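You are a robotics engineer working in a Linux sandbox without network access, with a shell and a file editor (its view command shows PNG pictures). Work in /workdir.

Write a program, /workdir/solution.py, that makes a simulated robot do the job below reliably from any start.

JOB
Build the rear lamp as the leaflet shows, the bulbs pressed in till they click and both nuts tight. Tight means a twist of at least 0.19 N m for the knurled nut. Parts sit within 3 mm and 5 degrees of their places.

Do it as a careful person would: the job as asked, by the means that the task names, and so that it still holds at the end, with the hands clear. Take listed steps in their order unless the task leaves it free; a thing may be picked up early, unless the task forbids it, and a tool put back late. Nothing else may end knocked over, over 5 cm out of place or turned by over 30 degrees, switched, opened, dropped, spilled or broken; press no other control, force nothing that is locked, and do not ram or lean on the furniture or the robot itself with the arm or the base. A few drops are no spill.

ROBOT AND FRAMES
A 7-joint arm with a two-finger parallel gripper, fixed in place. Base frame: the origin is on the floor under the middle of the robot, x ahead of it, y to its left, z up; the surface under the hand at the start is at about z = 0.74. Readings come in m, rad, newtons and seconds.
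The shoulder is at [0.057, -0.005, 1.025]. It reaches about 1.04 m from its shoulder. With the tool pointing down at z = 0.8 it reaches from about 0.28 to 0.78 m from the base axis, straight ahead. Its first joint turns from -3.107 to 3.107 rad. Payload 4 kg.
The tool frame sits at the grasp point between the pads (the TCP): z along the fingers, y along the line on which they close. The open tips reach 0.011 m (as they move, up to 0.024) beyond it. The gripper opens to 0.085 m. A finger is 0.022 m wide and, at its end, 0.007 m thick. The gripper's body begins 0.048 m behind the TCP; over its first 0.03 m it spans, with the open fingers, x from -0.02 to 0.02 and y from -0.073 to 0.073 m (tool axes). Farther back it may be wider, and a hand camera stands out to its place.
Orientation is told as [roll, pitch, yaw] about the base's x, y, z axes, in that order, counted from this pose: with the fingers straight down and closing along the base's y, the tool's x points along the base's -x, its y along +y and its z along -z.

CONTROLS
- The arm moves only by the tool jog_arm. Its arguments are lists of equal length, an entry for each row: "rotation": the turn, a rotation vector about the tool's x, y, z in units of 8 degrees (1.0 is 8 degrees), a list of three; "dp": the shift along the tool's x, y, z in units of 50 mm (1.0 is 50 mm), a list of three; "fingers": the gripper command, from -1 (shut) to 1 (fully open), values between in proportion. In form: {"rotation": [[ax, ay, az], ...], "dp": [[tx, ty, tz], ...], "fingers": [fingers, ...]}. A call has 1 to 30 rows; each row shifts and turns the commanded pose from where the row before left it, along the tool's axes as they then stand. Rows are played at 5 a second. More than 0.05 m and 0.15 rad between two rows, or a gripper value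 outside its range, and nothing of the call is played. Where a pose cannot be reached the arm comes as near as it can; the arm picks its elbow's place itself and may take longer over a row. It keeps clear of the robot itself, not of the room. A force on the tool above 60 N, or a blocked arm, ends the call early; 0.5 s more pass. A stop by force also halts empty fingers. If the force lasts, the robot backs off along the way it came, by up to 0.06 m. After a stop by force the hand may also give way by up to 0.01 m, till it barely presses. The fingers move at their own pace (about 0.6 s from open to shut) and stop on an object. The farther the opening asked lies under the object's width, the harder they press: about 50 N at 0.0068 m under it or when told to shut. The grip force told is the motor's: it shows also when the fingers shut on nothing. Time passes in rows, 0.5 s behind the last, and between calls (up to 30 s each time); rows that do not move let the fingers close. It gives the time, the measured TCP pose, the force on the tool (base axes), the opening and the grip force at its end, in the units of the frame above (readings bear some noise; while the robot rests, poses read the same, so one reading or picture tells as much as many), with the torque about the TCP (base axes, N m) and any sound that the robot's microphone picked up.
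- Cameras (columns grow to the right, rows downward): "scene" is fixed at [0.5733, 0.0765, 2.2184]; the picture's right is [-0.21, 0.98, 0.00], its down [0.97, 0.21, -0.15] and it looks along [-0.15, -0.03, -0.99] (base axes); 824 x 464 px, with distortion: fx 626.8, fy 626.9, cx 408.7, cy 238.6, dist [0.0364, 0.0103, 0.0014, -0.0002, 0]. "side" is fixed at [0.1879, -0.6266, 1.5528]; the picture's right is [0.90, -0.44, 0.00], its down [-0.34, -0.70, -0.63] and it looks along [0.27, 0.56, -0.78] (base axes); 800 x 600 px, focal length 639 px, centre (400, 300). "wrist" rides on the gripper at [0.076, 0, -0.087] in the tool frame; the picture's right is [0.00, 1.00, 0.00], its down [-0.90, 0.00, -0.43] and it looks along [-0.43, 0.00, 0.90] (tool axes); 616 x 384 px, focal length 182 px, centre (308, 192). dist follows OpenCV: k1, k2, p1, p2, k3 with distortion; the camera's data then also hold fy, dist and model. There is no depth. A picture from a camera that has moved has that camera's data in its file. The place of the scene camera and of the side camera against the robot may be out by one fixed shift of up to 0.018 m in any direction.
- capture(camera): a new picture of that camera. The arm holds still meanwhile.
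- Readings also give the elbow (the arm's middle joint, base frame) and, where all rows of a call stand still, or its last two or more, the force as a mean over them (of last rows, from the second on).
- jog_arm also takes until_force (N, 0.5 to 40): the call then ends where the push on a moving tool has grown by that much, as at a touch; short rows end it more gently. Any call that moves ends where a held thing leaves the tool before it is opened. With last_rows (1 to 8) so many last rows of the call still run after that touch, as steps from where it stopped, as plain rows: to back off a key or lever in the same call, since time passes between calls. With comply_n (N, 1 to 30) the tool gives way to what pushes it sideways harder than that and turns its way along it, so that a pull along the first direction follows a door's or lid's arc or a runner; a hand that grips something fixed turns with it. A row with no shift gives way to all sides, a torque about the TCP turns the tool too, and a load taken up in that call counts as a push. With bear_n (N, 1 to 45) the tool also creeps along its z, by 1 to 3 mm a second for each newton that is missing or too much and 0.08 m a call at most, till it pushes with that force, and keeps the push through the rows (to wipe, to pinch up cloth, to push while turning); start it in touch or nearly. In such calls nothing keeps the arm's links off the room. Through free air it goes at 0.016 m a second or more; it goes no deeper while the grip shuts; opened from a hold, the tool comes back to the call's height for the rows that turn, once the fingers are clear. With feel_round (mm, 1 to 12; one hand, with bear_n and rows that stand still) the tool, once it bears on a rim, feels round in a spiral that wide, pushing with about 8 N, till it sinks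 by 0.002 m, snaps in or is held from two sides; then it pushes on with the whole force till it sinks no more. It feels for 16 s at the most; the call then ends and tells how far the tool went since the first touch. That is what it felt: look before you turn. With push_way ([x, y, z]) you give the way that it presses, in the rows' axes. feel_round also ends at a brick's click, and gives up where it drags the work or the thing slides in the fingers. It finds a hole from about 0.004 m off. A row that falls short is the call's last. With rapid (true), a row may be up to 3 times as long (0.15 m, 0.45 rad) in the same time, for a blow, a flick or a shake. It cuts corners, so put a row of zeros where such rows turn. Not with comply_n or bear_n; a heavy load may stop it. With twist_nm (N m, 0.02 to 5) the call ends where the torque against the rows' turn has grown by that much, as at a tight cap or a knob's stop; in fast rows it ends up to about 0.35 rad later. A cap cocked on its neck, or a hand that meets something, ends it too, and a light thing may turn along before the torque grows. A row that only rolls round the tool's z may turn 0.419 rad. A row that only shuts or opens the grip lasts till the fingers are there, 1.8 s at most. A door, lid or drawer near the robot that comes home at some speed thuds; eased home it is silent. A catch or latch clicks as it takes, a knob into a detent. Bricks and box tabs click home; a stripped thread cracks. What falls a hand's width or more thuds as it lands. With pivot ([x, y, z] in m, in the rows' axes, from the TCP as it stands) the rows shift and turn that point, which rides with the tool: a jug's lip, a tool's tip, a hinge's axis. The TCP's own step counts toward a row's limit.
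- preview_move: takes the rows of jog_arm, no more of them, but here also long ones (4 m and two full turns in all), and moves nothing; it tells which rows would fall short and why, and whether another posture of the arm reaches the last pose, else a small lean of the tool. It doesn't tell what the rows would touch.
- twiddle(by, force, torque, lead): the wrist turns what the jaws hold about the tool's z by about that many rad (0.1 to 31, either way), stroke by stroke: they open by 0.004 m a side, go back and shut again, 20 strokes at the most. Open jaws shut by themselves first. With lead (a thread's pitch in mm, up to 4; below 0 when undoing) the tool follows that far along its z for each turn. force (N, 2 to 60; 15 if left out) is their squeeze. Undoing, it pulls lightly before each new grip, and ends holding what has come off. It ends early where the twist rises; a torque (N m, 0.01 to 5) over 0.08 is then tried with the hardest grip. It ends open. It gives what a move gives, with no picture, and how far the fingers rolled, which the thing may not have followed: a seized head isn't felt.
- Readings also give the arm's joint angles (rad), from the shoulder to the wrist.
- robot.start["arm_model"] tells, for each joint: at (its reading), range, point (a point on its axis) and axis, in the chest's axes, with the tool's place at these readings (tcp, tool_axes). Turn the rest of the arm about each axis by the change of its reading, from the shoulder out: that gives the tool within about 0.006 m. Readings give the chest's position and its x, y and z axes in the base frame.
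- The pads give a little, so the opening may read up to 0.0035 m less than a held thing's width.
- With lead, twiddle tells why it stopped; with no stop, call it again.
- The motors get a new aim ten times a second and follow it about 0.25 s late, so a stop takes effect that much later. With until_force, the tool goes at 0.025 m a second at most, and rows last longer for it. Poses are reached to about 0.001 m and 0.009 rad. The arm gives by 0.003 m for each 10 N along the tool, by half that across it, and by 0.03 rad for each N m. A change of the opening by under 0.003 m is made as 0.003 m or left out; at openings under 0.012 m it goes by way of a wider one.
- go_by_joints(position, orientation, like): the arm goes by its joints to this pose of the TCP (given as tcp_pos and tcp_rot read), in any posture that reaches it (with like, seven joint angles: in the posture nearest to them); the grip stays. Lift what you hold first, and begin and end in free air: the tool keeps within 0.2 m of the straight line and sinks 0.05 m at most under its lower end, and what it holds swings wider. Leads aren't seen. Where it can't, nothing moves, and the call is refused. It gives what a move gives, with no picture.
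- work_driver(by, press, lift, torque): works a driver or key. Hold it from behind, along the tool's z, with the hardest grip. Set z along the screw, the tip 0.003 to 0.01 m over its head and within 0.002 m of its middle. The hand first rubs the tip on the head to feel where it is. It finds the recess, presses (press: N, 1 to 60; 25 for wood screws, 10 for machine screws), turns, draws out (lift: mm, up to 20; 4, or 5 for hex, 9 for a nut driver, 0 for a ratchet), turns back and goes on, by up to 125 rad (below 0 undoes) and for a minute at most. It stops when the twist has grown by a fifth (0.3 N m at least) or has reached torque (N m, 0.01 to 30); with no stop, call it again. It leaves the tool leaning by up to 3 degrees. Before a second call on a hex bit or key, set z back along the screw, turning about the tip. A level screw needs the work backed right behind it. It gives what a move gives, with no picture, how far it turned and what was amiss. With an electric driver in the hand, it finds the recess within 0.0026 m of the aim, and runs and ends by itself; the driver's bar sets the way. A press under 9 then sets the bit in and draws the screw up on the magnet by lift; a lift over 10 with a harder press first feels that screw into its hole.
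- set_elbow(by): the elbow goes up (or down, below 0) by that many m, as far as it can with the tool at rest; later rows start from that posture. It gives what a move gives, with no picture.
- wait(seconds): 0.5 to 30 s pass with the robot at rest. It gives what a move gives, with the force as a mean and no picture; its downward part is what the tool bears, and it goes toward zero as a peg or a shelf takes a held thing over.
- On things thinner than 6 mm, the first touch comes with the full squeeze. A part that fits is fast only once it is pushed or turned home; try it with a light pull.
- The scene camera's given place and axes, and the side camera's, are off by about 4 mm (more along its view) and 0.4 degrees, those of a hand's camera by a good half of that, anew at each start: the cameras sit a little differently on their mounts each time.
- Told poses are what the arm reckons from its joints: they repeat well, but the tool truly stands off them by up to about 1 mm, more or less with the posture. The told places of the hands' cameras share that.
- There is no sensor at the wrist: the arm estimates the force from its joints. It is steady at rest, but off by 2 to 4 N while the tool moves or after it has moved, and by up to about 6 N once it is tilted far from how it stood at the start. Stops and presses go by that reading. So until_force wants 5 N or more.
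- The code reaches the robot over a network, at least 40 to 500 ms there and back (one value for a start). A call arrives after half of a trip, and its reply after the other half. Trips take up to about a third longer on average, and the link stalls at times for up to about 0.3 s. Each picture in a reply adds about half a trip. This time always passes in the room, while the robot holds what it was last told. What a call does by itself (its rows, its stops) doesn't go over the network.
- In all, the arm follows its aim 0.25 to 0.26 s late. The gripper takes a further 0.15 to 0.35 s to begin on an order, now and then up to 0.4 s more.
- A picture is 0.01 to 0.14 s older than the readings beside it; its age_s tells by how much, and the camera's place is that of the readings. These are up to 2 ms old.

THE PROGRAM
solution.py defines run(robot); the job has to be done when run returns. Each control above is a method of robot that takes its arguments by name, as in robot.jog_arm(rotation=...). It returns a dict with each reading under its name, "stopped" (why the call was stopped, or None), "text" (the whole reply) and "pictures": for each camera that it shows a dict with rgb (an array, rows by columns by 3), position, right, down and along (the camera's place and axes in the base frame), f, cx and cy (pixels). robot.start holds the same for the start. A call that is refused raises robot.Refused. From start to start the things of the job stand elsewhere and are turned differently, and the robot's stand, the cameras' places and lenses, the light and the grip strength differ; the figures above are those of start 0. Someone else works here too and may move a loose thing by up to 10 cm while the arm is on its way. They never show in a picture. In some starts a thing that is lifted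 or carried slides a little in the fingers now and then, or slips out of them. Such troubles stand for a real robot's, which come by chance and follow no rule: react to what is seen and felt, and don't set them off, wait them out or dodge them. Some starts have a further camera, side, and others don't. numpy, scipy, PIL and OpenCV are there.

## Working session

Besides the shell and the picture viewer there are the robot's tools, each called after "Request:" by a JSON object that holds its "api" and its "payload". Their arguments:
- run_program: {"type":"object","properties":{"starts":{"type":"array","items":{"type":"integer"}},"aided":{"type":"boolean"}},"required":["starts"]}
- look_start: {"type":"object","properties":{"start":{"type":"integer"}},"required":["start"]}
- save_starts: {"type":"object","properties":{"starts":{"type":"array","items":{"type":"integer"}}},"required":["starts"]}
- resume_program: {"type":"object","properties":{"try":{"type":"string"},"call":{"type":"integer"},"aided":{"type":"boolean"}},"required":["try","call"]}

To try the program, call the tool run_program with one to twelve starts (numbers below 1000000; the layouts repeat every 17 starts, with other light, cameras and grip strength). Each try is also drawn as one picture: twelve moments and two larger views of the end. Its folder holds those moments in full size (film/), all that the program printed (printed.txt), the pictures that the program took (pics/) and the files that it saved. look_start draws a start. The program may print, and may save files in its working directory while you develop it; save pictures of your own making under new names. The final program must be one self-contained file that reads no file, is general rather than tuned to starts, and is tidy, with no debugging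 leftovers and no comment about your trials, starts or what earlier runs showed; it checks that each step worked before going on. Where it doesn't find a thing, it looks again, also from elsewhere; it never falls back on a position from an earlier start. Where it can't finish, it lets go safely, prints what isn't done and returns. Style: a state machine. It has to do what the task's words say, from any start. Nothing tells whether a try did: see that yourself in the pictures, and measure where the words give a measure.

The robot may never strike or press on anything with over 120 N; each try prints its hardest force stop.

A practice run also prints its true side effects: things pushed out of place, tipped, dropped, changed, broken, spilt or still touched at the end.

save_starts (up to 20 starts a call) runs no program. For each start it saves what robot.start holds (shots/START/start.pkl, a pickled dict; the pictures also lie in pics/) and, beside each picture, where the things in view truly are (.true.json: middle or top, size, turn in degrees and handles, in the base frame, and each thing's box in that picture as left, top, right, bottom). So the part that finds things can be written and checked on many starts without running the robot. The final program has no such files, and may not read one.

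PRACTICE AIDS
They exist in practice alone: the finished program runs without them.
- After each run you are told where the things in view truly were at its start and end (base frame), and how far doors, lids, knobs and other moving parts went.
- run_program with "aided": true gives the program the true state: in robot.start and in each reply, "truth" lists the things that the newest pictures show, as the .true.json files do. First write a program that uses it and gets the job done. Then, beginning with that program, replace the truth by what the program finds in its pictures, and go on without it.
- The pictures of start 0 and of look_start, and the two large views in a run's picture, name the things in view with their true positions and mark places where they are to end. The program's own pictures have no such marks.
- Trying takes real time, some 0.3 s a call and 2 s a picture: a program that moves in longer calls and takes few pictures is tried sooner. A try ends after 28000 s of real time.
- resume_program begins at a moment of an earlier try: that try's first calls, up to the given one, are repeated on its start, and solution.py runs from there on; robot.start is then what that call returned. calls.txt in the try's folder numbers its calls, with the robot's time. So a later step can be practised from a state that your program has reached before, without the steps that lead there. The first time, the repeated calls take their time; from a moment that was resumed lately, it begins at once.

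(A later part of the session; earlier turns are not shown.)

```bash
cd /workdir && cat src/50_bench.py src/55_hand.py
```

```text
# ---------------------------------------------------------------- the bench and what stands on it

CLUTTER = 0.036
FRONT_EDGE = 0.17
LEAFLET_HALF, LEAFLET_DEPTH, LEAFLET_TOP = 0.21, 0.2, 0.275
LEAFLET_BODY = np.vstack([box_corners((0, LEAFLET_DEPTH), (-LEAFLET_HALF, LEAFLET_HALF), (0,)),
                          box_corners((0.08, LEAFLET_DEPTH), (-LEAFLET_HALF, LEAFLET_HALF), (LEAFLET_TOP,))])


def finger_points(opening, width):
    """Points on the open fingers, as low as they come while they close to a width; tool frame."""
    y, tip = opening / 2, tip_reach(width)
    finger = box_corners((-0.012, -0.004, 0.004, 0.012), (y + 0.001, y + 0.009), tip - vec(0, 0.01, 0.02, 0.03))
    return np.vstack([finger, finger * (1, -1, 1)])


def hand_points(opening):
    """Points on the hand behind the fingers, its camera and the wrist; tool frame."""
    y, tip = opening / 2, tip_reach(opening)
    knuckle = np.vstack([box_corners((-0.0135, 0, 0.0135), (y, y + 0.021), (tip - 0.036,)),
                         box_corners((-0.0195, 0, 0.0195), (y + 0.016, y + 0.033), (tip - 0.047,)),
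                         box_corners((-0.02, 0.02), (0.045, 0.073), (-0.08,))])
    palm = box_corners((-0.03, 0, 0.03), (-0.025, 0, 0.025), (-0.05, -0.08))
    camera = Mount().told(box_corners((-0.023, 0, 0.023), (-0.023, 0, 0.023), (0.002, -0.026)))
    boxes = np.vstack([box_corners((-0.06,), (-0.025, 0, 0.025), (-0.11, -0.15)), box_corners((0.085,), (-0.045, 0, 0.045), (-0.18,))])
    wrist = lathe([(0.048, -0.13), (0.048, -0.2), (0.055, -0.26), (0.07, -0.32)])[::6]
    return np.vstack([knuckle, knuckle * (1, -1, 1), palm, camera, boxes, wrist])


class Bench:
    """Knows where the lamp and the leaflet stand and what is on the lamp, and so where the hand may go."""

    def __init__(self):
        self.lamp = None
        self.leaflet = None
        self.fitted = []
        self.plates = []

    @property
    def covered(self):
        """How high the plates on the housing reach."""
        return max([0.0] + [part.seat + part.thickness for part, _ in self.fitted if part in PLATES])

    def standing(self):
        """The bodies of the bulbs, lenses and nuts on the lamp."""
        return [self.lamp(part.body + (x, 0, part.seat)) for part, x in self.fitted if part not in PLATES]

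    def hulls(self):
        """The bodies that are left out when a loose part is looked for."""
        studs = [self.lamp(NUT.body + (x, 0, NUT.seat)) for x in STUDS]
        sockets = [self.lamp(Lens.body + (x, 0, Lens.seat)) for x in SOCKETS]
        return [self.lamp(LAMP_BODY), *studs, *sockets] + ([self.leaflet(LEAFLET_BODY)] if self.leaflet else [])

    def solids(self):
        """The lamp as boxes along its axis: (x, half length, half width, top)."""
        boxes = [(0.0, *LAMP_HALF, self.covered)] + [(x, STUD_R, STUD_R, STUD_TOP) for x in STUDS]
        boxes += [(x, 0.011, 0.011, SOCKET_TOP) for x in SOCKETS]
        for part, x in self.fitted:
            half, _, top = part.body.max(0)
            boxes += [] if part in PLATES else [(x, 0.9 * half, 0.9 * half, part.seat + top)]
        return np.array(boxes)

    def headroom(self, points, floor, margin):
        """How far the lowest of the points is above the floor, the lamp and the leaflet, each grown by margin."""
        ground = np.full(len(points), floor)
        if self.lamp:
            x, y, _ = self.lamp.inv()(points).T[:, :, None]
            at, half_x, half_y, top = self.solids().T
            if margin > 0.01:
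                at, (half_x, half_y), top = 0.0, LAMP_HALF, LAMP_TOP
            inside = (abs(x - at) < half_x + margin) & (abs(y) < half_y + margin)
            ground = np.maximum(ground, (inside * (self.lamp.p[2] + top + min(margin, 0.012))).max(1))
        if self.leaflet:
            x, y, _ = self.leaflet.inv()(points).T
            spare = margin + 0.008
            inside = (abs(y) < LEAFLET_HALF + spare) & (-spare < x) & (x < LEAFLET_DEPTH + spare)
            ground = np.maximum(ground, inside * (TABLE + np.minimum(3.3 * (x + spare), LEAFLET_TOP + spare)))
        return float((points[:, 2] - ground).min())

    def risk(self, tool, opening, width, views):
        """Infinite if the hand would hit something fixed; else grows with its low points not seen over bare bench."""
        fingers, hand = tool(finger_points(opening, width)), tool(hand_points(opening))
        if self.headroom(fingers, TABLE - 0.002, 0.0) < 0 or self.headroom(hand, TABLE + 0.008, 0.005) < 0:
            return math.inf
        points = np.vstack([fingers, hand])
        bare = np.max([view.tint_at("bench", points) for view in views] or [np.ones(len(points))], axis=0)
        blocked = 0.6 * ramp(bare, 0.5, 0.2) * ramp(points[:, 2] - TABLE, CLUTTER + 0.004, 0.012)
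        for plate in self.plates:
            local = plate.inv()(points)
            blocked += ramp((PLATE_HALF - abs(local[:, :2])).min(1), 0.0, 0.003) * (local[:, 2] < 0.012)
        return float(blocked.sum())

    def overhang(self, path):
        """How many poses of a path lie out beyond the bench's front edge."""
        return sum(self.lamp.inv()(pose.p)[1] > FRONT_EDGE for pose in path)

    def routes(self, start, goal, points, centre):
        """Ways from start to goal that keep the points clear of everything, as low as they can."""
        found = []
        for dip in (0.0, 0.1, 0.3):
            for extra_turns in (0, 1, -1):
                way = [start] + arc(start, goal, centre, dip, extra_turns)
                needs = vec(*(pose.p[2] - min(0, self.headroom(pose(points), TABLE + CLUTTER + 0.012, 0.02)) for pose in way))
                apart = np.maximum(abs(np.subtract.outer(range(len(way)), range(len(way)))) - 1, 0)
                way = [pose.at_height(z) for pose, z in zip(way, (needs - 0.03 * apart).max(1))]
                found.append(line(start, way[0]) + way[1:] + line(way[-1], goal))
        return found

    def lamp_in(self, view):
        """The lamp as this picture shows it, which takes out what the arm's posture adds to the error."""
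        view = view.masked(self.standing())
        sights = [(view, lambda eye: housing_edges(eye, self.covered)),
                  (view.masked([self.lamp(LAMP_BODY), *(self.lamp(part.body + UP * part.seat) for part, _ in self.fitted if part in PLATES)]), jig_edges)]
        seen, fit = fit_pose(sights, self.lamp, [0.0007, 0.0007, 0.0002, STIFF, STIFF, 0.002], (3, 1.5, 1.5))
        return seen if fit.share > 0.5 and fit.count > 25 else self.lamp

    def locate_fallen(self, views, part, near, radius=0.13):
        """The pose of such a part in any attitude, also on top of other things, from two close pictures."""
        views = [view.masked(self.standing() + [self.leaflet(LEAFLET_BODY)]) for view in views]
        spots = []
        for blob in part.blobs:
            found = [spot for height in np.arange(0.008, 0.085, 0.007) for spot in blob.find(views, flat(near) + UP * (TABLE + height), radius)]
            spots += [spot for _, spot in sorted(found, key=lambda spot: -spot[0])[:6]]
        sights = [(view, part.edges) for view in views]

        def worth(entry):
            return entry[1].count * part.credit(views, entry[0])

        rough = [fit_pose(sights, spot @ attitude, part.tumble, (6, 3, 1.5)) for spot in spots for attitude in part.attitudes]
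        fits = [fit_pose(sights, pose, part.tumble, (3, 2, 1.5, 1.5)) for pose, _ in sorted(rough, key=worth)[-8:]]
        fits = [(pose, fit) for pose, fit in fits if worth((pose, fit)) and all(looks_right(view, part, pose, fit, 0.5) for view in views)
                and -0.004 < self.headroom(pose(part.body), TABLE, 0.0) < CLUTTER]
        if fits:
            pose = max(fits, key=worth)[0]
            hovering = part.lowest(pose) - TABLE
            return pose.raised(-hovering) if hovering < 0.004 and isinstance(part, Turned) else pose
        on_rim = attitudes(0.011, (math.pi / 2,), np.radians(np.arange(0, 360, 10)))
        guesses = [spot.at_height(max(spot.p[2] - 0.008, TABLE + NUT_R)) @ attitude for spot in spots for attitude in on_rim]
        return nut_on_rim(views, guesses) if part is NUT and spots else None


def nut_on_rim(views, guesses):
    """The pose of a nut that lies on its rim, which shows grey on top while its faces mirror the bench; None if there is none."""
    greys = [tint_of("grey", view.soft) * view.open for view in views]
    grid = box_corners(range(-3, 4), range(-3, 4), (0,))
    found = []
    for pose in guesses:
        for step in (0.0025, 0.0007):
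            scores = sum(weight * view.sample(grey, view.project(pose(points) + step * grid[:, None])).mean(1)
                         for view, grey in zip(views, greys) for points, weight in ((NUT.rim, 1.0), (NUT.beside_rim, -0.6)))
            pose = pose.shifted(step * grid[scores.argmax()])
        found.append((scores.max() / len(views), pose))
    score, pose = max(found, key=lambda entry: entry[0])
    alone = min(view.tint_at("pale", ring(pose(UP * NUT_TOP / 2), 0.025, 36)[0]).mean() for view in views) < 0.05
    return pose if score > 0.7 and alone and all(NUT.shows_knurl(view, pose) for view in views) else None


def fit_held(view, part, holds):
    """Finds a part anew in the hand, given the poses that it has had there.

    Returns its pose (None if it does not show), and whether it has slid or swivelled to a new one.
    """
    across = view.tool.R[:, 1]
    ahead = unit(np.cross(across, UP))
    pads = Pose(view.tool(UP * (tip_reach(view.width) - PAD_DEPTH)), np.array([ahead, across, np.cross(ahead, across)]).T)

    def fit_from(hold, start, sigma, reaches):
        between = pads.inv() @ view.tool @ hold
        fit = fit_edges([(view, part.edges, lambda x: (pads.nudged(start + x) @ between, None))], sigma, reaches)
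        return view.tool.inv() @ pads.nudged(start + fit.x) @ between, fit

    def merit(entry):
        return entry[1].merit

    def likelier(old, new):
        return new if merit(new) > merit(old) + 8 + 0.1 * old[1].count else old

    firm = max((fit_from(hold, np.zeros(6), (part.creep, 0.0002, 0.001, 0.01, 0.005, 0.005), (3, 1.5, 1.5)) for hold in holds), key=merit)
    sunk = max((fit_from(holds[0], vec(0, 0, -down, 0, swivel, 0), (1.5 * part.creep, 0.0003, 0.003, *part.sway), (5, 3, 1.5, 1.5))
                for down in (0.002, 0.007, 0.012, 0.017) for swivel in part.swivels), key=merit)
    best = likelier(firm, sunk)
    for skid in part.skids:
        best = likelier(best, fit_from(firm[0], vec(skid, 0, 0, 0, 0, 0), (0.002, 0.0003, 0.002, *part.sway), (5, 3, 1.5, 1.5)))
    return (best[0], best is not firm) if best[1].share > 0.45 else (None, False)


def best_fit(fits):
    return max(fits, key=lambda entry: entry[1].count)


def looks_right(view, part, pose, fit, least=0.55):
    return fit.share > least and fit.count > 36 * least and part.colour_share(view, pose) > 0.8 * least


def seen_again(view, part, pose, least=0.38):
    """The part's pose refined in a new picture; None if it is not there."""
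    if part is NUT and pose.tilt > 1.5:
        return nut_on_rim([view], [pose]) and pose
    pose, fit = fit_pose([(view, part.edges)], pose, part.play, (4, 3, 1.5, 1.5))
    return pose if looks_right(view, part, pose, fit, least) or (fit.share > least + 0.17 and fit.count > 20) else None


def locate(view, part, near, radius=0.13):
    """The pose of such a part as it lies ready near a point, from a close picture; None if there is none."""
    found = []
    for score, spot in part.stencil.find([view], flat(near) + UP * (TABLE + part.plan_height), radius, leniency=0.4):
        fits = [(*fit_pose([(view, part.edges)], guess, sigma), trust) for guess, sigma, trust in part.guesses(spot)]
        pose, fit, _ = max(fits, key=lambda entry: entry[1].count * entry[2])
        if looks_right(view, part, pose, fit):
            found.append((fit.share + score - norm(flat(pose.p - near)), pose))
    return max(found, key=lambda entry: entry[0])[1] if found else None


def seen_in_place(view, part, place):
    """The pose of a part that is in a place on the lamp or straight above it; None if the picture shows none."""
    pose, fit = best_fit(fit_pose([(view, part.edges)], place.raised(by), (0.001, 0.001, 0.002, 0.02, 0.02, 0.01), (4, 3, 1.5, 1.5))
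                         for by in (0.0, 0.005, 0.01))
    if part is BEZEL:  # the reflector under it has the same outline
        own, under = (fit_pose([(view, plate.edges)], place.raised(plate.seat - part.seat),
                               (0.0007, 0.0007, 0.0005, 0.005, 0.003, 0.005), (3, 1.5, 1.5))[1] for plate in (BEZEL, REFLECTOR))
        if own.share < under.share + 0.14:
            return None
    return pose if looks_right(view, part, pose, fit, 0.5) else None


# ---------------------------------------------------------------- the hand with its camera

HIGH = 1.12
LOOKING = 0.078


class Hand:
    """Moves the arm round the bench, carries a part and takes the pictures."""

    def __init__(self, robot):
        self.robot, self.arm, self.bench, self.mount = robot, Arm(robot), Bench(), Mount()
        self.fixed = {name: np.zeros(3) for name in robot.start["pictures"] if name != "wrist"}
        self.part, self.held, self.holds = None, None, []

    @property
    def carries(self):
        return self.arm.load_width is not None

    def points(self):
        own = [finger_points(self.arm.width, self.arm.width), hand_points(self.arm.width)]
        return np.vstack(own + ([self.held(self.part.body)] if self.carries else []))

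    def azimuth(self, point):
        return bearing(point - self.arm.kin.shoulder)

    def routes(self, goal):
        """The ways to a pose, best first; a load is kept over the bench."""
        routes = self.bench.routes(self.arm.aim, goal, self.points(), self.arm.kin.shoulder)
        return sorted(routes, key=lambda route: len(route) + (10 * self.bench.overhang(route) if self.carries else 0))

    def go(self, goal):
        if not self.travel(goal):
            raise Trouble("a pose could not be reached")

    def travel(self, goal):
        """Travels towards a pose over everything that stands on the bench; False if the arm falls short of it."""
        arm = self.arm
        least = min(0.1, arm.kin.margin(arm.joints) - 0.02)
        route = next((route for route in self.routes(goal) if arm.kin.follow(route, arm.joints) > least), None)
        if route and not arm.play(route) and "force" in arm.stopped:
            raise Trouble("the hand met something on its way")
        if self.arrive(goal):
            return True
        self.rise()
        arm.repose(self.lookout(self.azimuth(goal.p)))
        arm.play(max(self.routes(goal), key=lambda route: min(0.1, arm.kin.follow(route, arm.joints))))
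        return self.arrive(goal)

    def arrive(self, goal):
        """Makes up for a small shortfall; whether the tool is at the pose then."""
        arm = self.arm
        if arm.miss(goal, 0.0) > 0.002 and arm.miss(goal) < 0.015:
            arm.aim = arm.pose
            arm.move(goal)
        return arm.miss(goal) < 0.008

    def rise(self):
        """Goes up clear of the bench and draws in."""
        arm = self.arm
        arm.move(arm.aim.at_height(max(arm.aim.p[2], TABLE + 0.12)))
        outwards = flat(arm.aim.p - arm.kin.shoulder)
        arm.move(arm.aim.shifted(-unit(outwards) * max(0.0, norm(outwards) - 0.5)).at_height(HIGH))

    def lookout(self, azimuth):
        """A pose high up and near the shoulder, not so far round that the hand would meet the robot's body."""
        azimuth = float(np.clip(azimuth, -1.6, 1.6))
        return Pose(flat(self.arm.kin.shoulder) + 0.4 * heading(azimuth) + UP * HIGH, tool_axes(azimuth + math.pi, -0.5))

    def straight_down(self, point):
        return Pose(point, tool_axes(self.azimuth(point) + math.pi))

    def look(self):
        self.arm.rest()
        return View(self.robot.capture(camera="wrist")["pictures"]["wrist"], self.arm.width, self.mount)

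    def look_round(self):
        """New pictures from the fixed cameras, by name, with the arm left out."""
        views = {}
        for name, shift in self.fixed.items():
            views[name] = View(self.robot.capture(camera=name)["pictures"][name]).masked(self.arm.hulls())
            views[name].camera = views[name].told.shifted(shift)
        return views

    def viewpoint(self, target, distance, yaw, pitch, slant):
        """The tool's pose that puts the camera at a distance from a target, looking down at that slant."""
        sight = tool_axes(yaw, slant)[:, 2]
        return Pose(target - distance * sight, tool_axes(yaw, pitch)) @ Pose(-CAMERA_AT)

    def look_from(self, options):
        """Takes a picture from the best of some (cost, pose); None if the hand can be at none of them."""
        points = self.points()
        clear = [(cost, self.arm.kin.ease(pose), pose) for cost, pose in options
                 if self.bench.headroom(pose(points), TABLE + CLUTTER + 0.012, 0.015) > 0]
        rated = [(cost - ease, pose) for cost, ease, pose in clear if ease > 0]
        if not rated:
            return None
        self.travel(min(rated, key=lambda entry: entry[0])[1])
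        return self.look()

    def look_at(self, target, distance=0.2):
        """Looks at a point from above, as straight down as it can."""
        outwards = self.azimuth(target) + math.pi
        return self.look_from([(abs(slant) + 0.3 * abs(swivel) + 5 * farther,
                                self.viewpoint(target, distance + farther, outwards + swivel, pitch, slant))
                               for swivel in (0.0, 0.8, -0.8, 1.6, -1.6) for farther in (0.0, 0.04)
                               for pitch, slant in ((-0.35, 0.0), (0.0, 0.1), (-0.6, -0.3), (-0.85, -0.5), (0.0, 0.4), (0.3, 0.4))])

    def look_from_beside(self):
        """Looks at the same place as before, from a hand's width to one side."""
        return self.look_from([(5 * (higher - abs(aside)), (self.arm.aim @ Pose((0, aside, 0))).raised(higher))
                               for aside in (0.09, -0.09, 0.05, -0.05) for higher in (0.0, 0.04)])

    def look_at_load(self):
        """Takes a picture and finds the carried part in the hand anew; returns the view with the part left out."""
        view = self.look()
        held, slid = fit_held(view, self.part, self.holds)
        self.held = held or self.held
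        if slid:
            self.holds.append(held)
        return view.masked([(view.tool @ self.held)(self.part.body)])

    def make_room(self):
        """Spreads the fingers a little, which eases aside a loose neighbour that stopped them on their way down."""
        arm, opening = self.arm, self.arm.opening
        arm.grip(min(OPEN, opening + 0.009))
        arm.move(arm.aim.raised(0.005))
        arm.grip(opening)

    def close(self, part, pose, grasp):
        """Shuts the fingers on a part, which squares it up between the pads."""
        arm = self.arm
        arm.grip(max(0.0, grasp.width - part.squeeze))
        if not arm.grips(grasp.width, part.wider):
            arm.grip(grasp.opening)
            raise Trouble(f"the fingers did not close on the {part.name}")
        error = arm.pose.inv() @ grasp.tool
        self.held = Pose(error.p * (1, 0, 1), turn(turn_of(error.R) * (0, 1, 0))) @ grasp.tool.inv() @ pose
        self.part, self.holds, arm.load_width = part, [self.held], arm.width

    def let_go(self, gap=0.006):
        self.arm.grip(min(OPEN, self.arm.width + 2 * gap))
        self.arm.move(self.arm.aim.raised(0.06), 0.02)

    def set_down(self):
        """Lowers whatever is between the fingers till it bears on something, and lets go."""
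        self.arm.load_width = None
        self.arm.feel(TABLE + 0.005, 0.004)
        self.let_go(0.008)
```

```bash
cd /workdir && cat src/60_job.py
```

```text
# ---------------------------------------------------------------- the state machine

MOST_TROUBLES, MOST_TAKES, MOST_SEARCHES, MOST_FINDS = 20, 24, 4, 5
LOOKOUTS = (-0.35, 1.4)
RAILS_BEGIN = 0.22
NUDGES = 0.0008 * vec((0, 0), (-1, 0), (1, 0), (-2, 0), (2, 0), (-0.5, 0.8), (0.5, -0.8), (0.5, 0.8), (-0.5, -0.8), (-3, 0), (3, 0))
THREAD, RUN_DOWN = 0.001, 0.0056
TORQUES, TIGHT = (0.4, 0.3, 0.25), 0.25


class Stuck(Trouble):
    """The job cannot be finished."""


class Job:
    """Each state is a method that does one thing, checks it and returns the next state.

    survey -> calibrate -> for each part: find -> plan -> take -> bring -> insert -> check -> tighten -> withdraw -> report.
    A bulb is pressed and a nut run down after insert; a part that cannot be fitted as it lies is first drawn near or
    laid down elsewhere. After a trouble, recover frees the hand and goes on at the state noted in resume.
    """

    def __init__(self, robot):
        self.hand = Hand(robot)
        self.arm, self.bench, self.kin = self.hand.arm, self.hand.bench, self.hand.arm.kin
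        self.resume = self.survey
        self.tight = False
        self.troubles, self.takes, self.searches, self.fittings = 0, 0, 0, 0
        self.survey_views, self.hints, self.finds, self.failed_grasps = [], [], [], []
        self.pose, self.view, self.choice, self.resting_place, self.nut_height = None, None, None, None, None

    @property
    def part(self):
        return STEPS[len(self.bench.fitted)][0]

    @property
    def x(self):
        return STEPS[len(self.bench.fitted)][1]

    @property
    def finish(self):
        """The state that follows when the part has been let go in its place."""
        return self.press if self.part is BULB else self.gauge if self.part is NUT else self.check

    def run(self, state):
        while state:
            try:
                state = state()
            except (Trouble, ArithmeticError, LookupError, ValueError, cv2.error) as trouble:
                state = self.after(state, trouble)

    def after(self, state, trouble):
        """The state that follows a trouble."""
        print(f"trouble: {trouble}")
        self.troubles += 1
        if state in (self.give_up, self.withdraw):
            return self.withdraw if state == self.give_up else self.report
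        if isinstance(trouble, Slip):
            self.hints = [self.arm.pose.p] + [self.arm.pose.p + 0.13 * heading(angle) for angle in FULL_TURN[::2]]
        return self.give_up if isinstance(trouble, Stuck) or self.troubles > MOST_TROUBLES else self.recover

    def count_try(self):
        self.takes += 1
        if self.takes > MOST_TAKES:
            raise Stuck(f"the {self.part.name} cannot be fitted")

    def begin_step(self):
        self.troubles, self.takes, self.searches = 0, 0, 0
        self.hints, self.finds, self.failed_grasps = [], [], []
        self.resume = self.find if len(self.bench.fitted) < len(STEPS) else self.tighten
        return self.resume

    def end_step(self):
        self.bench.fitted.append((self.part, self.x))
        return self.begin_step

    # ------------------------------------------------------------ getting to know the bench

    def survey(self):
        """Finds the housing roughly, from two places of the arm."""
        self.arm.grip(LOOKING)
        self.hand.rise()
        here = self.hand.azimuth(self.arm.pose.p)
        self.survey_views = []
        for azimuth in sorted(LOOKOUTS, key=lambda angle: abs(angle - here)):
            self.arm.repose(self.hand.lookout(azimuth - 0.15 * (self.troubles % 4)))
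            self.survey_views += [("wrist", self.hand.look()), *self.hand.look_round().items()]
        middle = flat(self.kin.shoulder) + UP * (TABLE + HOUSING_TOP)
        found = [spot for _, view in self.survey_views for spot in HOUSING_STENCIL.find([view], middle, 0.7)]
        if not found:
            raise Trouble("the housing is not in sight")
        lamp = max(found, key=lambda spot: spot[0])[1]
        amber_left = np.cross(lamp.p - middle, lamp.R[:, 0])[2] > 0
        self.bench.lamp = upright(lamp.p, lamp.yaw + (0 if amber_left else math.pi))
        self.find_leaflet()
        return self.calibrate

    def find_leaflet(self):
        behind = self.bench.lamp.at_height(TABLE) @ upright((0, -0.25, 0), -math.pi / 2)
        yaws = behind.yaw + np.radians(np.arange(-40, 41, 4))
        found = [spot for _, view in self.survey_views for spot in LEAFLET_STENCIL.find([view], behind.p, 0.25, yaws)]
        if not found:
            raise Trouble("the leaflet is not in sight")
        self.bench.leaflet = max(found, key=lambda spot: spot[0])[1]

    def calibrate(self):
        """Measures the housing from close by, and with it how the cameras truly sit."""
        hand, lamp = self.hand, self.bench.lamp
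        hand.mount = Mount()
        view = hand.look_at(lamp.p, 0.22)
        spots = view and HOUSING_STENCIL.find([view], lamp.p, 0.06, lamp.yaw + np.radians(np.arange(-10, 11, 2)))
        if not spots:
            raise Trouble("the housing is not where it seemed to be")
        lamp, views = spots[0][1], []
        for swivel, pitch, slant in ((0.0, 0.3, 0.6), (0.0, 0.0, 0.1), (math.pi / 2, 0.0, 0.1)):
            hand.go(hand.viewpoint(lamp.p, 0.17, lamp.yaw + math.pi / 2 + swivel, pitch, slant))
            views.append(hand.look())
        hand.mount.true, lamp, fit = calibrate(views, hand.mount, lamp)
        if fit.share < 0.6:
            raise Trouble("the housing could not be measured")
        self.bench.lamp = lamp
        for name in hand.fixed:
            views = [view for camera, view in self.survey_views if camera == name]
            spots = [spot for view in views for spot in HOUSING_STENCIL.find([view], lamp.p, 0.04)]
            if spots:
                hand.fixed[name] += flat(lamp.p - max(spots, key=lambda spot: spot[0])[1].p)
            for view in views:
                view.camera = view.told.shifted(hand.fixed[name])
        self.find_leaflet()
        self.survey_views = []
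        return self.begin_step

    # ------------------------------------------------------------ finding a part

    def spots(self, views, leniency):
        middle = self.bench.lamp.at_height(TABLE + self.part.plan_height).p
        found = [spot for view in views
                 for spot in self.part.stencil.find([view.masked(self.bench.hulls())], middle, 0.7, leniency=leniency)]
        return [spot.p for _, spot in sorted(found, key=lambda spot: -spot[0]) if norm(flat(spot.p - self.kin.shoulder)) < 1.05]

    def leads(self):
        """Places where the part may be, likeliest first; each source is asked only when those before are used up."""
        hand, lamp = self.hand, self.bench.lamp
        yield from self.hints
        yield from self.spots(hand.look_round().values(), 1.5)[:2]
        for swivel in (1.0, -1.0):
            hand.travel(hand.lookout(hand.azimuth(lamp.p) + swivel))
            yield from self.spots([hand.look(), *hand.look_round().values()], 1.0)[:3]
        for y, along in ((0.13, np.arange(0.4, -0.7, -0.2)), (-0.12, np.arange(-0.6, 0.5, 0.2)), (0.0, np.arange(0.5, -0.6, -0.2))):
            yield from (lamp((x, y, 0)) for x in along)

    def sight(self, lead):
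        """The part's pose from two close looks near a lead; it may lie anyhow, also on other things."""
        self.view = self.hand.look_at(flat(lead) + UP * (TABLE + 0.01))
        ready = self.view and locate(self.view.masked(self.bench.hulls()), self.part, lead)
        second = self.view and self.hand.look_from_beside()
        if not second:
            return ready
        credit = self.part.credit([self.view, second], ready) if ready else 0.0
        again = ready and seen_again(second, self.part, ready, 0.5)
        if credit == 1 and again and norm(again.p - ready.p) < 0.0025:
            return ready
        return self.bench.locate_fallen([self.view, second], self.part, lead) or (ready if credit and self.troubles % 3 == 0 else None)

    def find(self):
        """Goes from lead to lead till the hand camera shows the part; a place that keeps failing waits for the next search."""
        self.resume = self.find
        self.arm.grip(LOOKING)
        visited = []
        for lead in self.leads():
            while not count_near(lead, visited) and count_near(lead, self.finds) < MOST_FINDS:
                visited.append(lead)
                self.pose = self.sight(lead)
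                if self.pose and norm(flat(self.pose.p - lead)) < 0.05 and count_near(self.pose.p, self.finds) < MOST_FINDS:
                    self.hints = [self.pose.p]
                    if self.in_place(self.bench.lamp):
                        return self.finish if self.part in (BULB, NUT) else self.end_step
                    self.finds.append(self.pose.p)
                    return self.plan
                lead = self.pose.p if self.pose else lead
        self.finds, self.searches = [], self.searches + 1
        raise (Trouble if self.searches < MOST_SEARCHES else Stuck)(f"the {self.part.name} is not in sight")

    # ------------------------------------------------------------ taking a part

    def fittings_for(self, held):
        """The ways to set the part on the lamp from this hold, as (ease, turn), best first."""
        found = []
        for yaw in self.part.seat_yaws(held):
            tool = self.bench.lamp @ upright((self.x, 0, self.part.entry), yaw) @ held.inv()
            if self.bench.headroom(tool(hand_points(0.04)), TABLE + CLUTTER, -0.01) > 0:
                found.append((self.kin.ease(tool) + 0.02 * self.kin.margin(self.kin.posture(tool)), yaw))
        return sorted((entry for entry in found if entry[0] > 0.1), reverse=True)

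    def rated_grasps(self):
        """The grasps that the arm can make on the part as it lies, as (cost, number, direct), cheapest first."""
        rated = []
        for number, grasp in enumerate(self.part.grasps(self.pose)):
            cost = grasp.cost + self.bench.risk(grasp.tool, grasp.opening, grasp.width, [self.view])
            cost += 2 * sum(norm(tool.p - grasp.tool.p) + 0.05 * norm(tool.R - grasp.tool.R) < 0.015 for tool in self.failed_grasps)
            ease = min(self.kin.ease(grasp.tool.raised(by)) for by in (0.0, 0.06)) if cost < math.inf else -1
            if ease > 0:
                direct = grasp.direct and bool(self.fittings_for(grasp.tool.inv() @ self.pose))
                rated.append((cost + 1 - ease + (0 if direct else 3), number, direct))
        return sorted(rated)

    def handy(self, pose, views=()):
        """Whether a part that lay like this could be taken with ease, and fitted or stood up from that hold."""
        return any(self.bench.risk(grasp.tool, grasp.opening, grasp.width, views) + grasp.cost * grasp.direct < 0.7
                   and self.kin.ease(grasp.tool) > 0.5 and (grasp.rights or self.fittings_for(grasp.tool.inv() @ pose))
                   for grasp in self.part.grasps(pose) if grasp.rights or grasp.direct and grasp.cost < 0.5)

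    def place_on_rails(self):
        """Where a plate that lies too far out on the rails could be drawn to; None if it is not on them."""
        lamp, pose = self.bench.lamp, self.pose
        along = lamp.inv()(pose.p)[0]
        level = upright(pose.p, pose.yaw).at_height(TABLE + RAIL_TOP)
        places = [level.shifted(-distance * lamp.R[:, 0]) for distance in np.arange(0.06, along - RAILS_BEGIN, 0.02)]
        if not places or not TABLE + 0.003 < pose.p[2] < TABLE + RAIL_TOP + 0.003:
            return None
        return next(filter(self.handy, places), places[-1])

    def bare_places(self, R, views):
        """Poses in which the part, turned like R and then about the vertical, lies on bare bench; nearest first."""
        middle = self.part.body.mean(0)
        shape = (self.part.body - middle) @ R.T
        around = np.vstack([(shape * (1, 1, 0) + 0.035 * heading(angle)) * scale for angle in FULL_TURN for scale in (0.5, 1.0)])
        spots = self.bench.lamp.at_height(TABLE)(box_corners(np.arange(-0.66, 0.5, 0.03), np.arange(-0.24, 0.125, 0.03), (0,)))
        spots = [spot for spot in spots if 0.3 < norm(flat(spot - self.kin.shoulder)) < 0.75]
        offered = []
        for spot in sorted(spots, key=lambda spot: norm(spot - self.pose.p)):
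            if all(norm(spot - other) > 0.05 for other in offered):
                for yaw in sorted(wrap(FULL_TURN), key=abs):
                    if np.max([view.tint_at("bench", upright(spot, yaw)(around)) for view in views], axis=0).min() > 0.5:
                        offered.append(spot)
                        yield upright(spot - UP * shape[:, 2].min(), yaw) @ Pose(-R @ middle, R)

    def place_on_bench(self, grasp, laying, views):
        """Where the part could be laid down from this grasp, to be taken better; None if nowhere."""
        R = laying(grasp.tool.R[:, 1]) @ self.pose.R
        hold = self.pose.inv() @ grasp.tool
        lowest_of_hand = (hold(hand_points(grasp.opening)) @ R[2]).min() - (self.part.body @ R[2]).min()
        second_best = None
        for place in self.bare_places(R, views) if lowest_of_hand > 0.008 else ():
            tool = place @ hold
            if self.kin.ease(tool) > 0.3 and self.bench.risk(tool, grasp.opening, grasp.width, views) < 1.0:
                if self.handy(self.part.lying(place), views):
                    return place
                second_best = second_best or place
        return second_best if R[2, 2] > self.pose.R[2, 2] + 0.5 else None

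    def plan(self):
        """Chooses the grasp; where none leads to the lamp, also a place to bring the part to for a better one."""
        self.count_try()
        others = [plate for plate in PLATES if self.part in PLATES and PLATES.index(plate) > PLATES.index(self.part)]
        self.bench.plates = list(filter(None, (locate(self.view, plate, self.pose.p, 0.16) for plate in others)))
        views, grasps = None, self.part.grasps(self.pose)
        for laying, (_, self.choice, direct) in itertools.product(self.part.layings(self.pose), self.rated_grasps()[:40]):
            grasp = grasps[self.choice]
            if direct:
                self.resting_place = None
                return self.take
            if grasp.width:
                views = views or [view.masked(self.bench.hulls()) for view in (self.view, *self.hand.look_round().values())]
            self.resting_place = self.place_on_bench(grasp, laying, views) if grasp.width else self.place_on_rails()
            if self.resting_place:
                return self.take if grasp.width else self.draw_near
        raise Trouble(f"no way to take the {self.part.name}")

    def confirm(self):
        """Checks that the part is still where it was seen; returns the chosen grasp for its refined pose."""
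        pose = seen_again(self.hand.look(), self.part, self.pose)
        if pose is None:
            raise Trouble(f"the {self.part.name} is no longer where it was")
        self.pose = pose
        return self.part.grasps(pose)[self.choice]

    def reach_for(self, short):
        """Lowers the fingers to the chosen grasp, or to within short of it."""
        hand, arm = self.hand, self.arm
        grasp = self.part.grasps(self.pose)[self.choice]
        top = max(TABLE + CLUTTER, self.pose(self.part.body)[:, 2].max())
        above = grasp.tool.raised(top + 0.012 - grasp.tool(finger_points(grasp.opening, grasp.opening))[:, 2].min())
        arm.opening = grasp.opening
        self.failed_grasps.append(grasp.tool)
        hand.go(above)
        grasp = self.confirm()
        arm.move(grasp.tool.at_height(above.p[2]))
        arm.feel(grasp.tool.p[2], 0.005, 7.0)
        for _ in range(2):
            if self.part in PLATES and grasp.width and short < arm.pose.p[2] - grasp.tool.p[2] < 0.016:
                hand.make_room()
                arm.move(grasp.tool.at_height(arm.aim.p[2]))
                arm.feel(grasp.tool.p[2], 0.005, 7.0)
        if arm.pose.p[2] > grasp.tool.p[2] + short:
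            raise Trouble(f"something is in the way at the {self.part.name}")

    def take(self):
        """Lowers the open fingers round the part, closes them and lifts it."""
        hand, arm = self.hand, self.arm
        self.reach_for(0.002)
        grasp = self.confirm()
        arm.settle(grasp.tool)
        hand.close(self.part, self.pose, grasp)
        if not arm.move(arm.aim.raised(0.03), 0.005, until_force=15.0):
            hand.set_down()
            raise Trouble(f"the {self.part.name} does not come free")
        self.failed_grasps.pop()
        self.fittings = 0
        return self.lay_down if self.resting_place else self.bring

    def draw_near(self):
        """Hooks the closed fingers into the plate's middle window and draws it along the rails."""
        arm = self.arm
        self.reach_for(0.007)
        way = flat(self.resting_place.p - self.pose.p)
        arm.move(arm.aim.shifted(way + 0.012 * unit(way) + 0.001 * UP), 0.005, until_force=20.0)
        arm.move(arm.aim.shifted(-0.008 * unit(way)), 0.004)
        arm.move(arm.aim.raised(0.06), 0.01)
        self.hints = [self.resting_place.p]
        return self.find

    def lay_down(self):
        """Sets the carried part on its resting place."""
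        self.hand.go((self.resting_place @ self.hand.held.inv()).raised(0.03))
        self.hand.set_down()
        self.hints = [self.resting_place.p]
        return self.find

    # ------------------------------------------------------------ fitting a part

    def bring(self):
        """Carries the part to the lamp and lines it up just above its place; each new go aims a little beside the last."""
        hand, arm, part = self.hand, self.arm, self.part
        ways = self.fittings_for(hand.held)
        if not ways or self.fittings >= len(NUDGES):
            raise Trouble(f"the {part.name} does not go on from this hold")
        place = upright((self.x, 0, 0), ways[0][1])
        hover = place.raised(LAMP_TOP + 0.014)
        hand.go(self.bench.lamp @ hover.shifted(vec(0, part.aside, 0)) @ hand.held.inv())
        lamp = self.bench.lamp_in(hand.look_at_load())
        arm.move(lamp @ hover @ hand.held.inv())
        self.resume, self.hints = self.finish, [lamp(place.p)]
        nudge = turn(UP * arm.aim.yaw) @ vec(*NUDGES[self.fittings], 0)
        entry = (lamp @ place.raised(part.entry)).shifted(nudge)
        arm.move(entry @ hand.held.inv(), 0.005, until_force=7.0)
        if not isinstance(part, Turned):
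            hand.look_at_load()
        arm.settle(entry @ hand.held.inv(), part.lever)
        self.fittings += 1
        return self.insert

    def height(self):
        """How far the carried part's underside is above the housing's top, where it is highest."""
        return (self.bench.lamp.inv() @ self.arm.pose @ self.hand.held)(self.part.foot)[:, 2].max()

    def insert(self):
        """Lowers the part by feel; if it does not go deep enough, draws it out for another go."""
        hand, arm, part = self.hand, self.arm, self.part
        start = arm.aim
        offset = start.p[2] - self.height()
        if arm.feel(offset + max(part.aim, part.entry - 0.01), 0.001) and part.aim < part.entry - 0.01:
            arm.feel(offset + part.aim, 0.003 if part.entry - part.aim > 0.02 else 0.001)
        if part is BULB and part.enough < self.height() < SOCKET_TOP - 0.002:
            arm.feel(offset + part.aim, 0.001)
        if part in PLATES:
            hand.look_at_load()
        if self.height() > part.enough:
            arm.move(start, 0.005)
            return self.bring
        hand.let_go()
        return self.finish

    def touch(self, top):
        """Lowers the closed finger tips on the part in its place; returns how much higher than top they met it."""
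        hand, arm = self.hand, self.arm
        self.resume = self.finish
        home = self.bench.lamp((self.x, 0, top + tip_reach(0.0)))
        arm.opening = 0.0
        hand.go(hand.straight_down(home + UP * 0.022))
        arm.feel(home[2] - 0.005, 0.002)
        return arm.pose.p[2] - home[2]

    def press(self):
        """Pushes the bulb home with the closed finger tips, till it clicks."""
        arm = self.arm
        arm.heard = ""
        height = self.touch(BULB_TOP)
        if not arm.stopped or height > (0.008 if self.troubles else 0.005):
            self.resume = self.find
            raise Trouble("the bulb does not stand in its socket")
        arm.press(52.0)
        clicked = bool(arm.heard)
        arm.move(arm.aim.raised(0.04), 0.02)
        if not clicked and not (height < 0 and self.troubles):
            raise Trouble("the bulb did not click")
        return self.end_step

    def gauge(self):
        """Feels how high the nut stands on its stud."""
        self.nut_height = self.touch(NUT.seat + NUT_TOP)
        self.arm.move(self.arm.aim.raised(0.03), 0.02)
        if not -0.0022 < self.nut_height < 0.009:
            self.resume = self.find
            raise Trouble("the nut does not sit on its stud")
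        return self.end_step if self.nut_height < 0.0022 else self.run_down

    def straddle(self, x, height):
        """Sets the open fingers round the nut on a stud, which stands that far above its seat."""
        hand, arm = self.hand, self.arm
        tool = hand.straight_down(self.bench.lamp((x, 0, NUT.seat + height + 0.006 + tip_reach(2 * NUT_R))))
        arm.opening = 2 * (NUT_R + NUT.gap)
        hand.go(tool.raised(0.035))
        arm.feel(tool.p[2], 0.005, 7.0)
        if arm.pose.p[2] > tool.p[2] + 0.003:
            raise Trouble("something is in the way at a nut")
        arm.settle(tool)

    def screw(self, angle, torque):
        """Turns the nut between the fingers by up to that angle; returns the twist at which it stopped, else 0."""
        arm = self.arm
        while angle > 0.5:
            arm.call("twiddle", by=min(angle, 31.0), force=15, torque=torque, lead=1000 * THREAD)
            arm.opening = arm.width
            if arm.stopped:
                told = re.search(r"(\d+\.\d+) N m", arm.stopped)
                return float(told[1]) if told else torque if "rose to the torque" in arm.stopped else 0.0
            angle -= max(arm.reply["fingers rolled"], 1.0)
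        return 0.0

    def run_down(self):
        """Runs the nut down to just above the bezel; drawn up alone, it would tip the bezel."""
        self.count_try()
        self.straddle(self.x, self.nut_height)
        self.screw(2 * math.pi * min(self.nut_height - 0.0007, RUN_DOWN) / THREAD, TIGHT)
        self.hand.let_go(0.004)
        return self.gauge

    def in_place(self, lamp):
        """Whether the part, as it was last seen, is in its place, or only needs pressing or screwing home."""
        off = (lamp @ Pose((self.x, 0, self.part.seat))).inv() @ self.pose
        highest = 0.008 if self.part in (BULB, NUT) else 0.004
        return norm(flat(off.p)) < 0.003 and off.R[2, 2] > math.cos(0.06) and -0.004 < off.p[2] < highest

    def check(self):
        """Looks whether the part sits in its place, from up to three sides."""
        hand, part = self.hand, self.part
        for look in (hand.look, lambda: hand.look_at(self.bench.lamp((self.x, 0, part.seat)), 0.18), hand.look_from_beside):
            view = look()
            lamp = view and self.bench.lamp_in(view.masked([self.bench.lamp(part.body + (self.x, 0, part.seat))]))
            self.pose = view and seen_in_place(view, part, lamp @ Pose((self.x, 0, part.seat)))
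            if self.pose and self.in_place(lamp):
                return self.end_step
            self.arm.grip(LOOKING)
        self.resume = self.find
        raise Trouble(f"the {part.name} is not in its place")

    def draw_up(self, x):
        """Turns a nut till the twist says that it is tight; returns how far the fingers rolled at the last."""
        self.straddle(x, 0.0)
        if not any(self.screw(14.0, torque) >= TIGHT for torque in TORQUES):
            raise Trouble("a nut does not get tight")
        rolled = self.arm.reply["fingers rolled"]
        self.hand.let_go(0.004)
        return rolled

    def tighten(self):
        """Draws the nuts up in turn, then again, since each may ease the other."""
        for repeat in range(3):
            if max([self.draw_up(x) for x in STUDS[::-1]]) < 1.0 and repeat:
                break
        self.tight = True
        return self.withdraw

    # ------------------------------------------------------------ troubles and the end

    def free_hand(self):
        """Puts back what the hand carries, and lifts the fingers clear."""
        hand, arm = self.hand, self.arm
        if hand.carries:
            self.resume, self.resting_place = self.find, self.pose
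            self.lay_down()
        elif arm.width > 0.002 and arm.reply["gripper_force"] > 4:
            hand.set_down()
        else:
            arm.move(arm.aim.raised(0.05), 0.02)

    def recover(self):
        self.free_hand()
        return self.resume

    def give_up(self):
        self.free_hand()
        return self.withdraw

    def withdraw(self):
        if self.hand.carries:
            self.hand.set_down()
        self.hand.rise()
        return self.report

    def report(self):
        left = [f"fit the {part.name}" for part, _ in STEPS[len(self.bench.fitted):]] + ([] if self.tight else ["tighten the nuts"])
        print("not done: " + ", ".join(left) if left else "the lamp is built")


def run(robot):
    job = Job(robot)
    job.run(job.survey)
```

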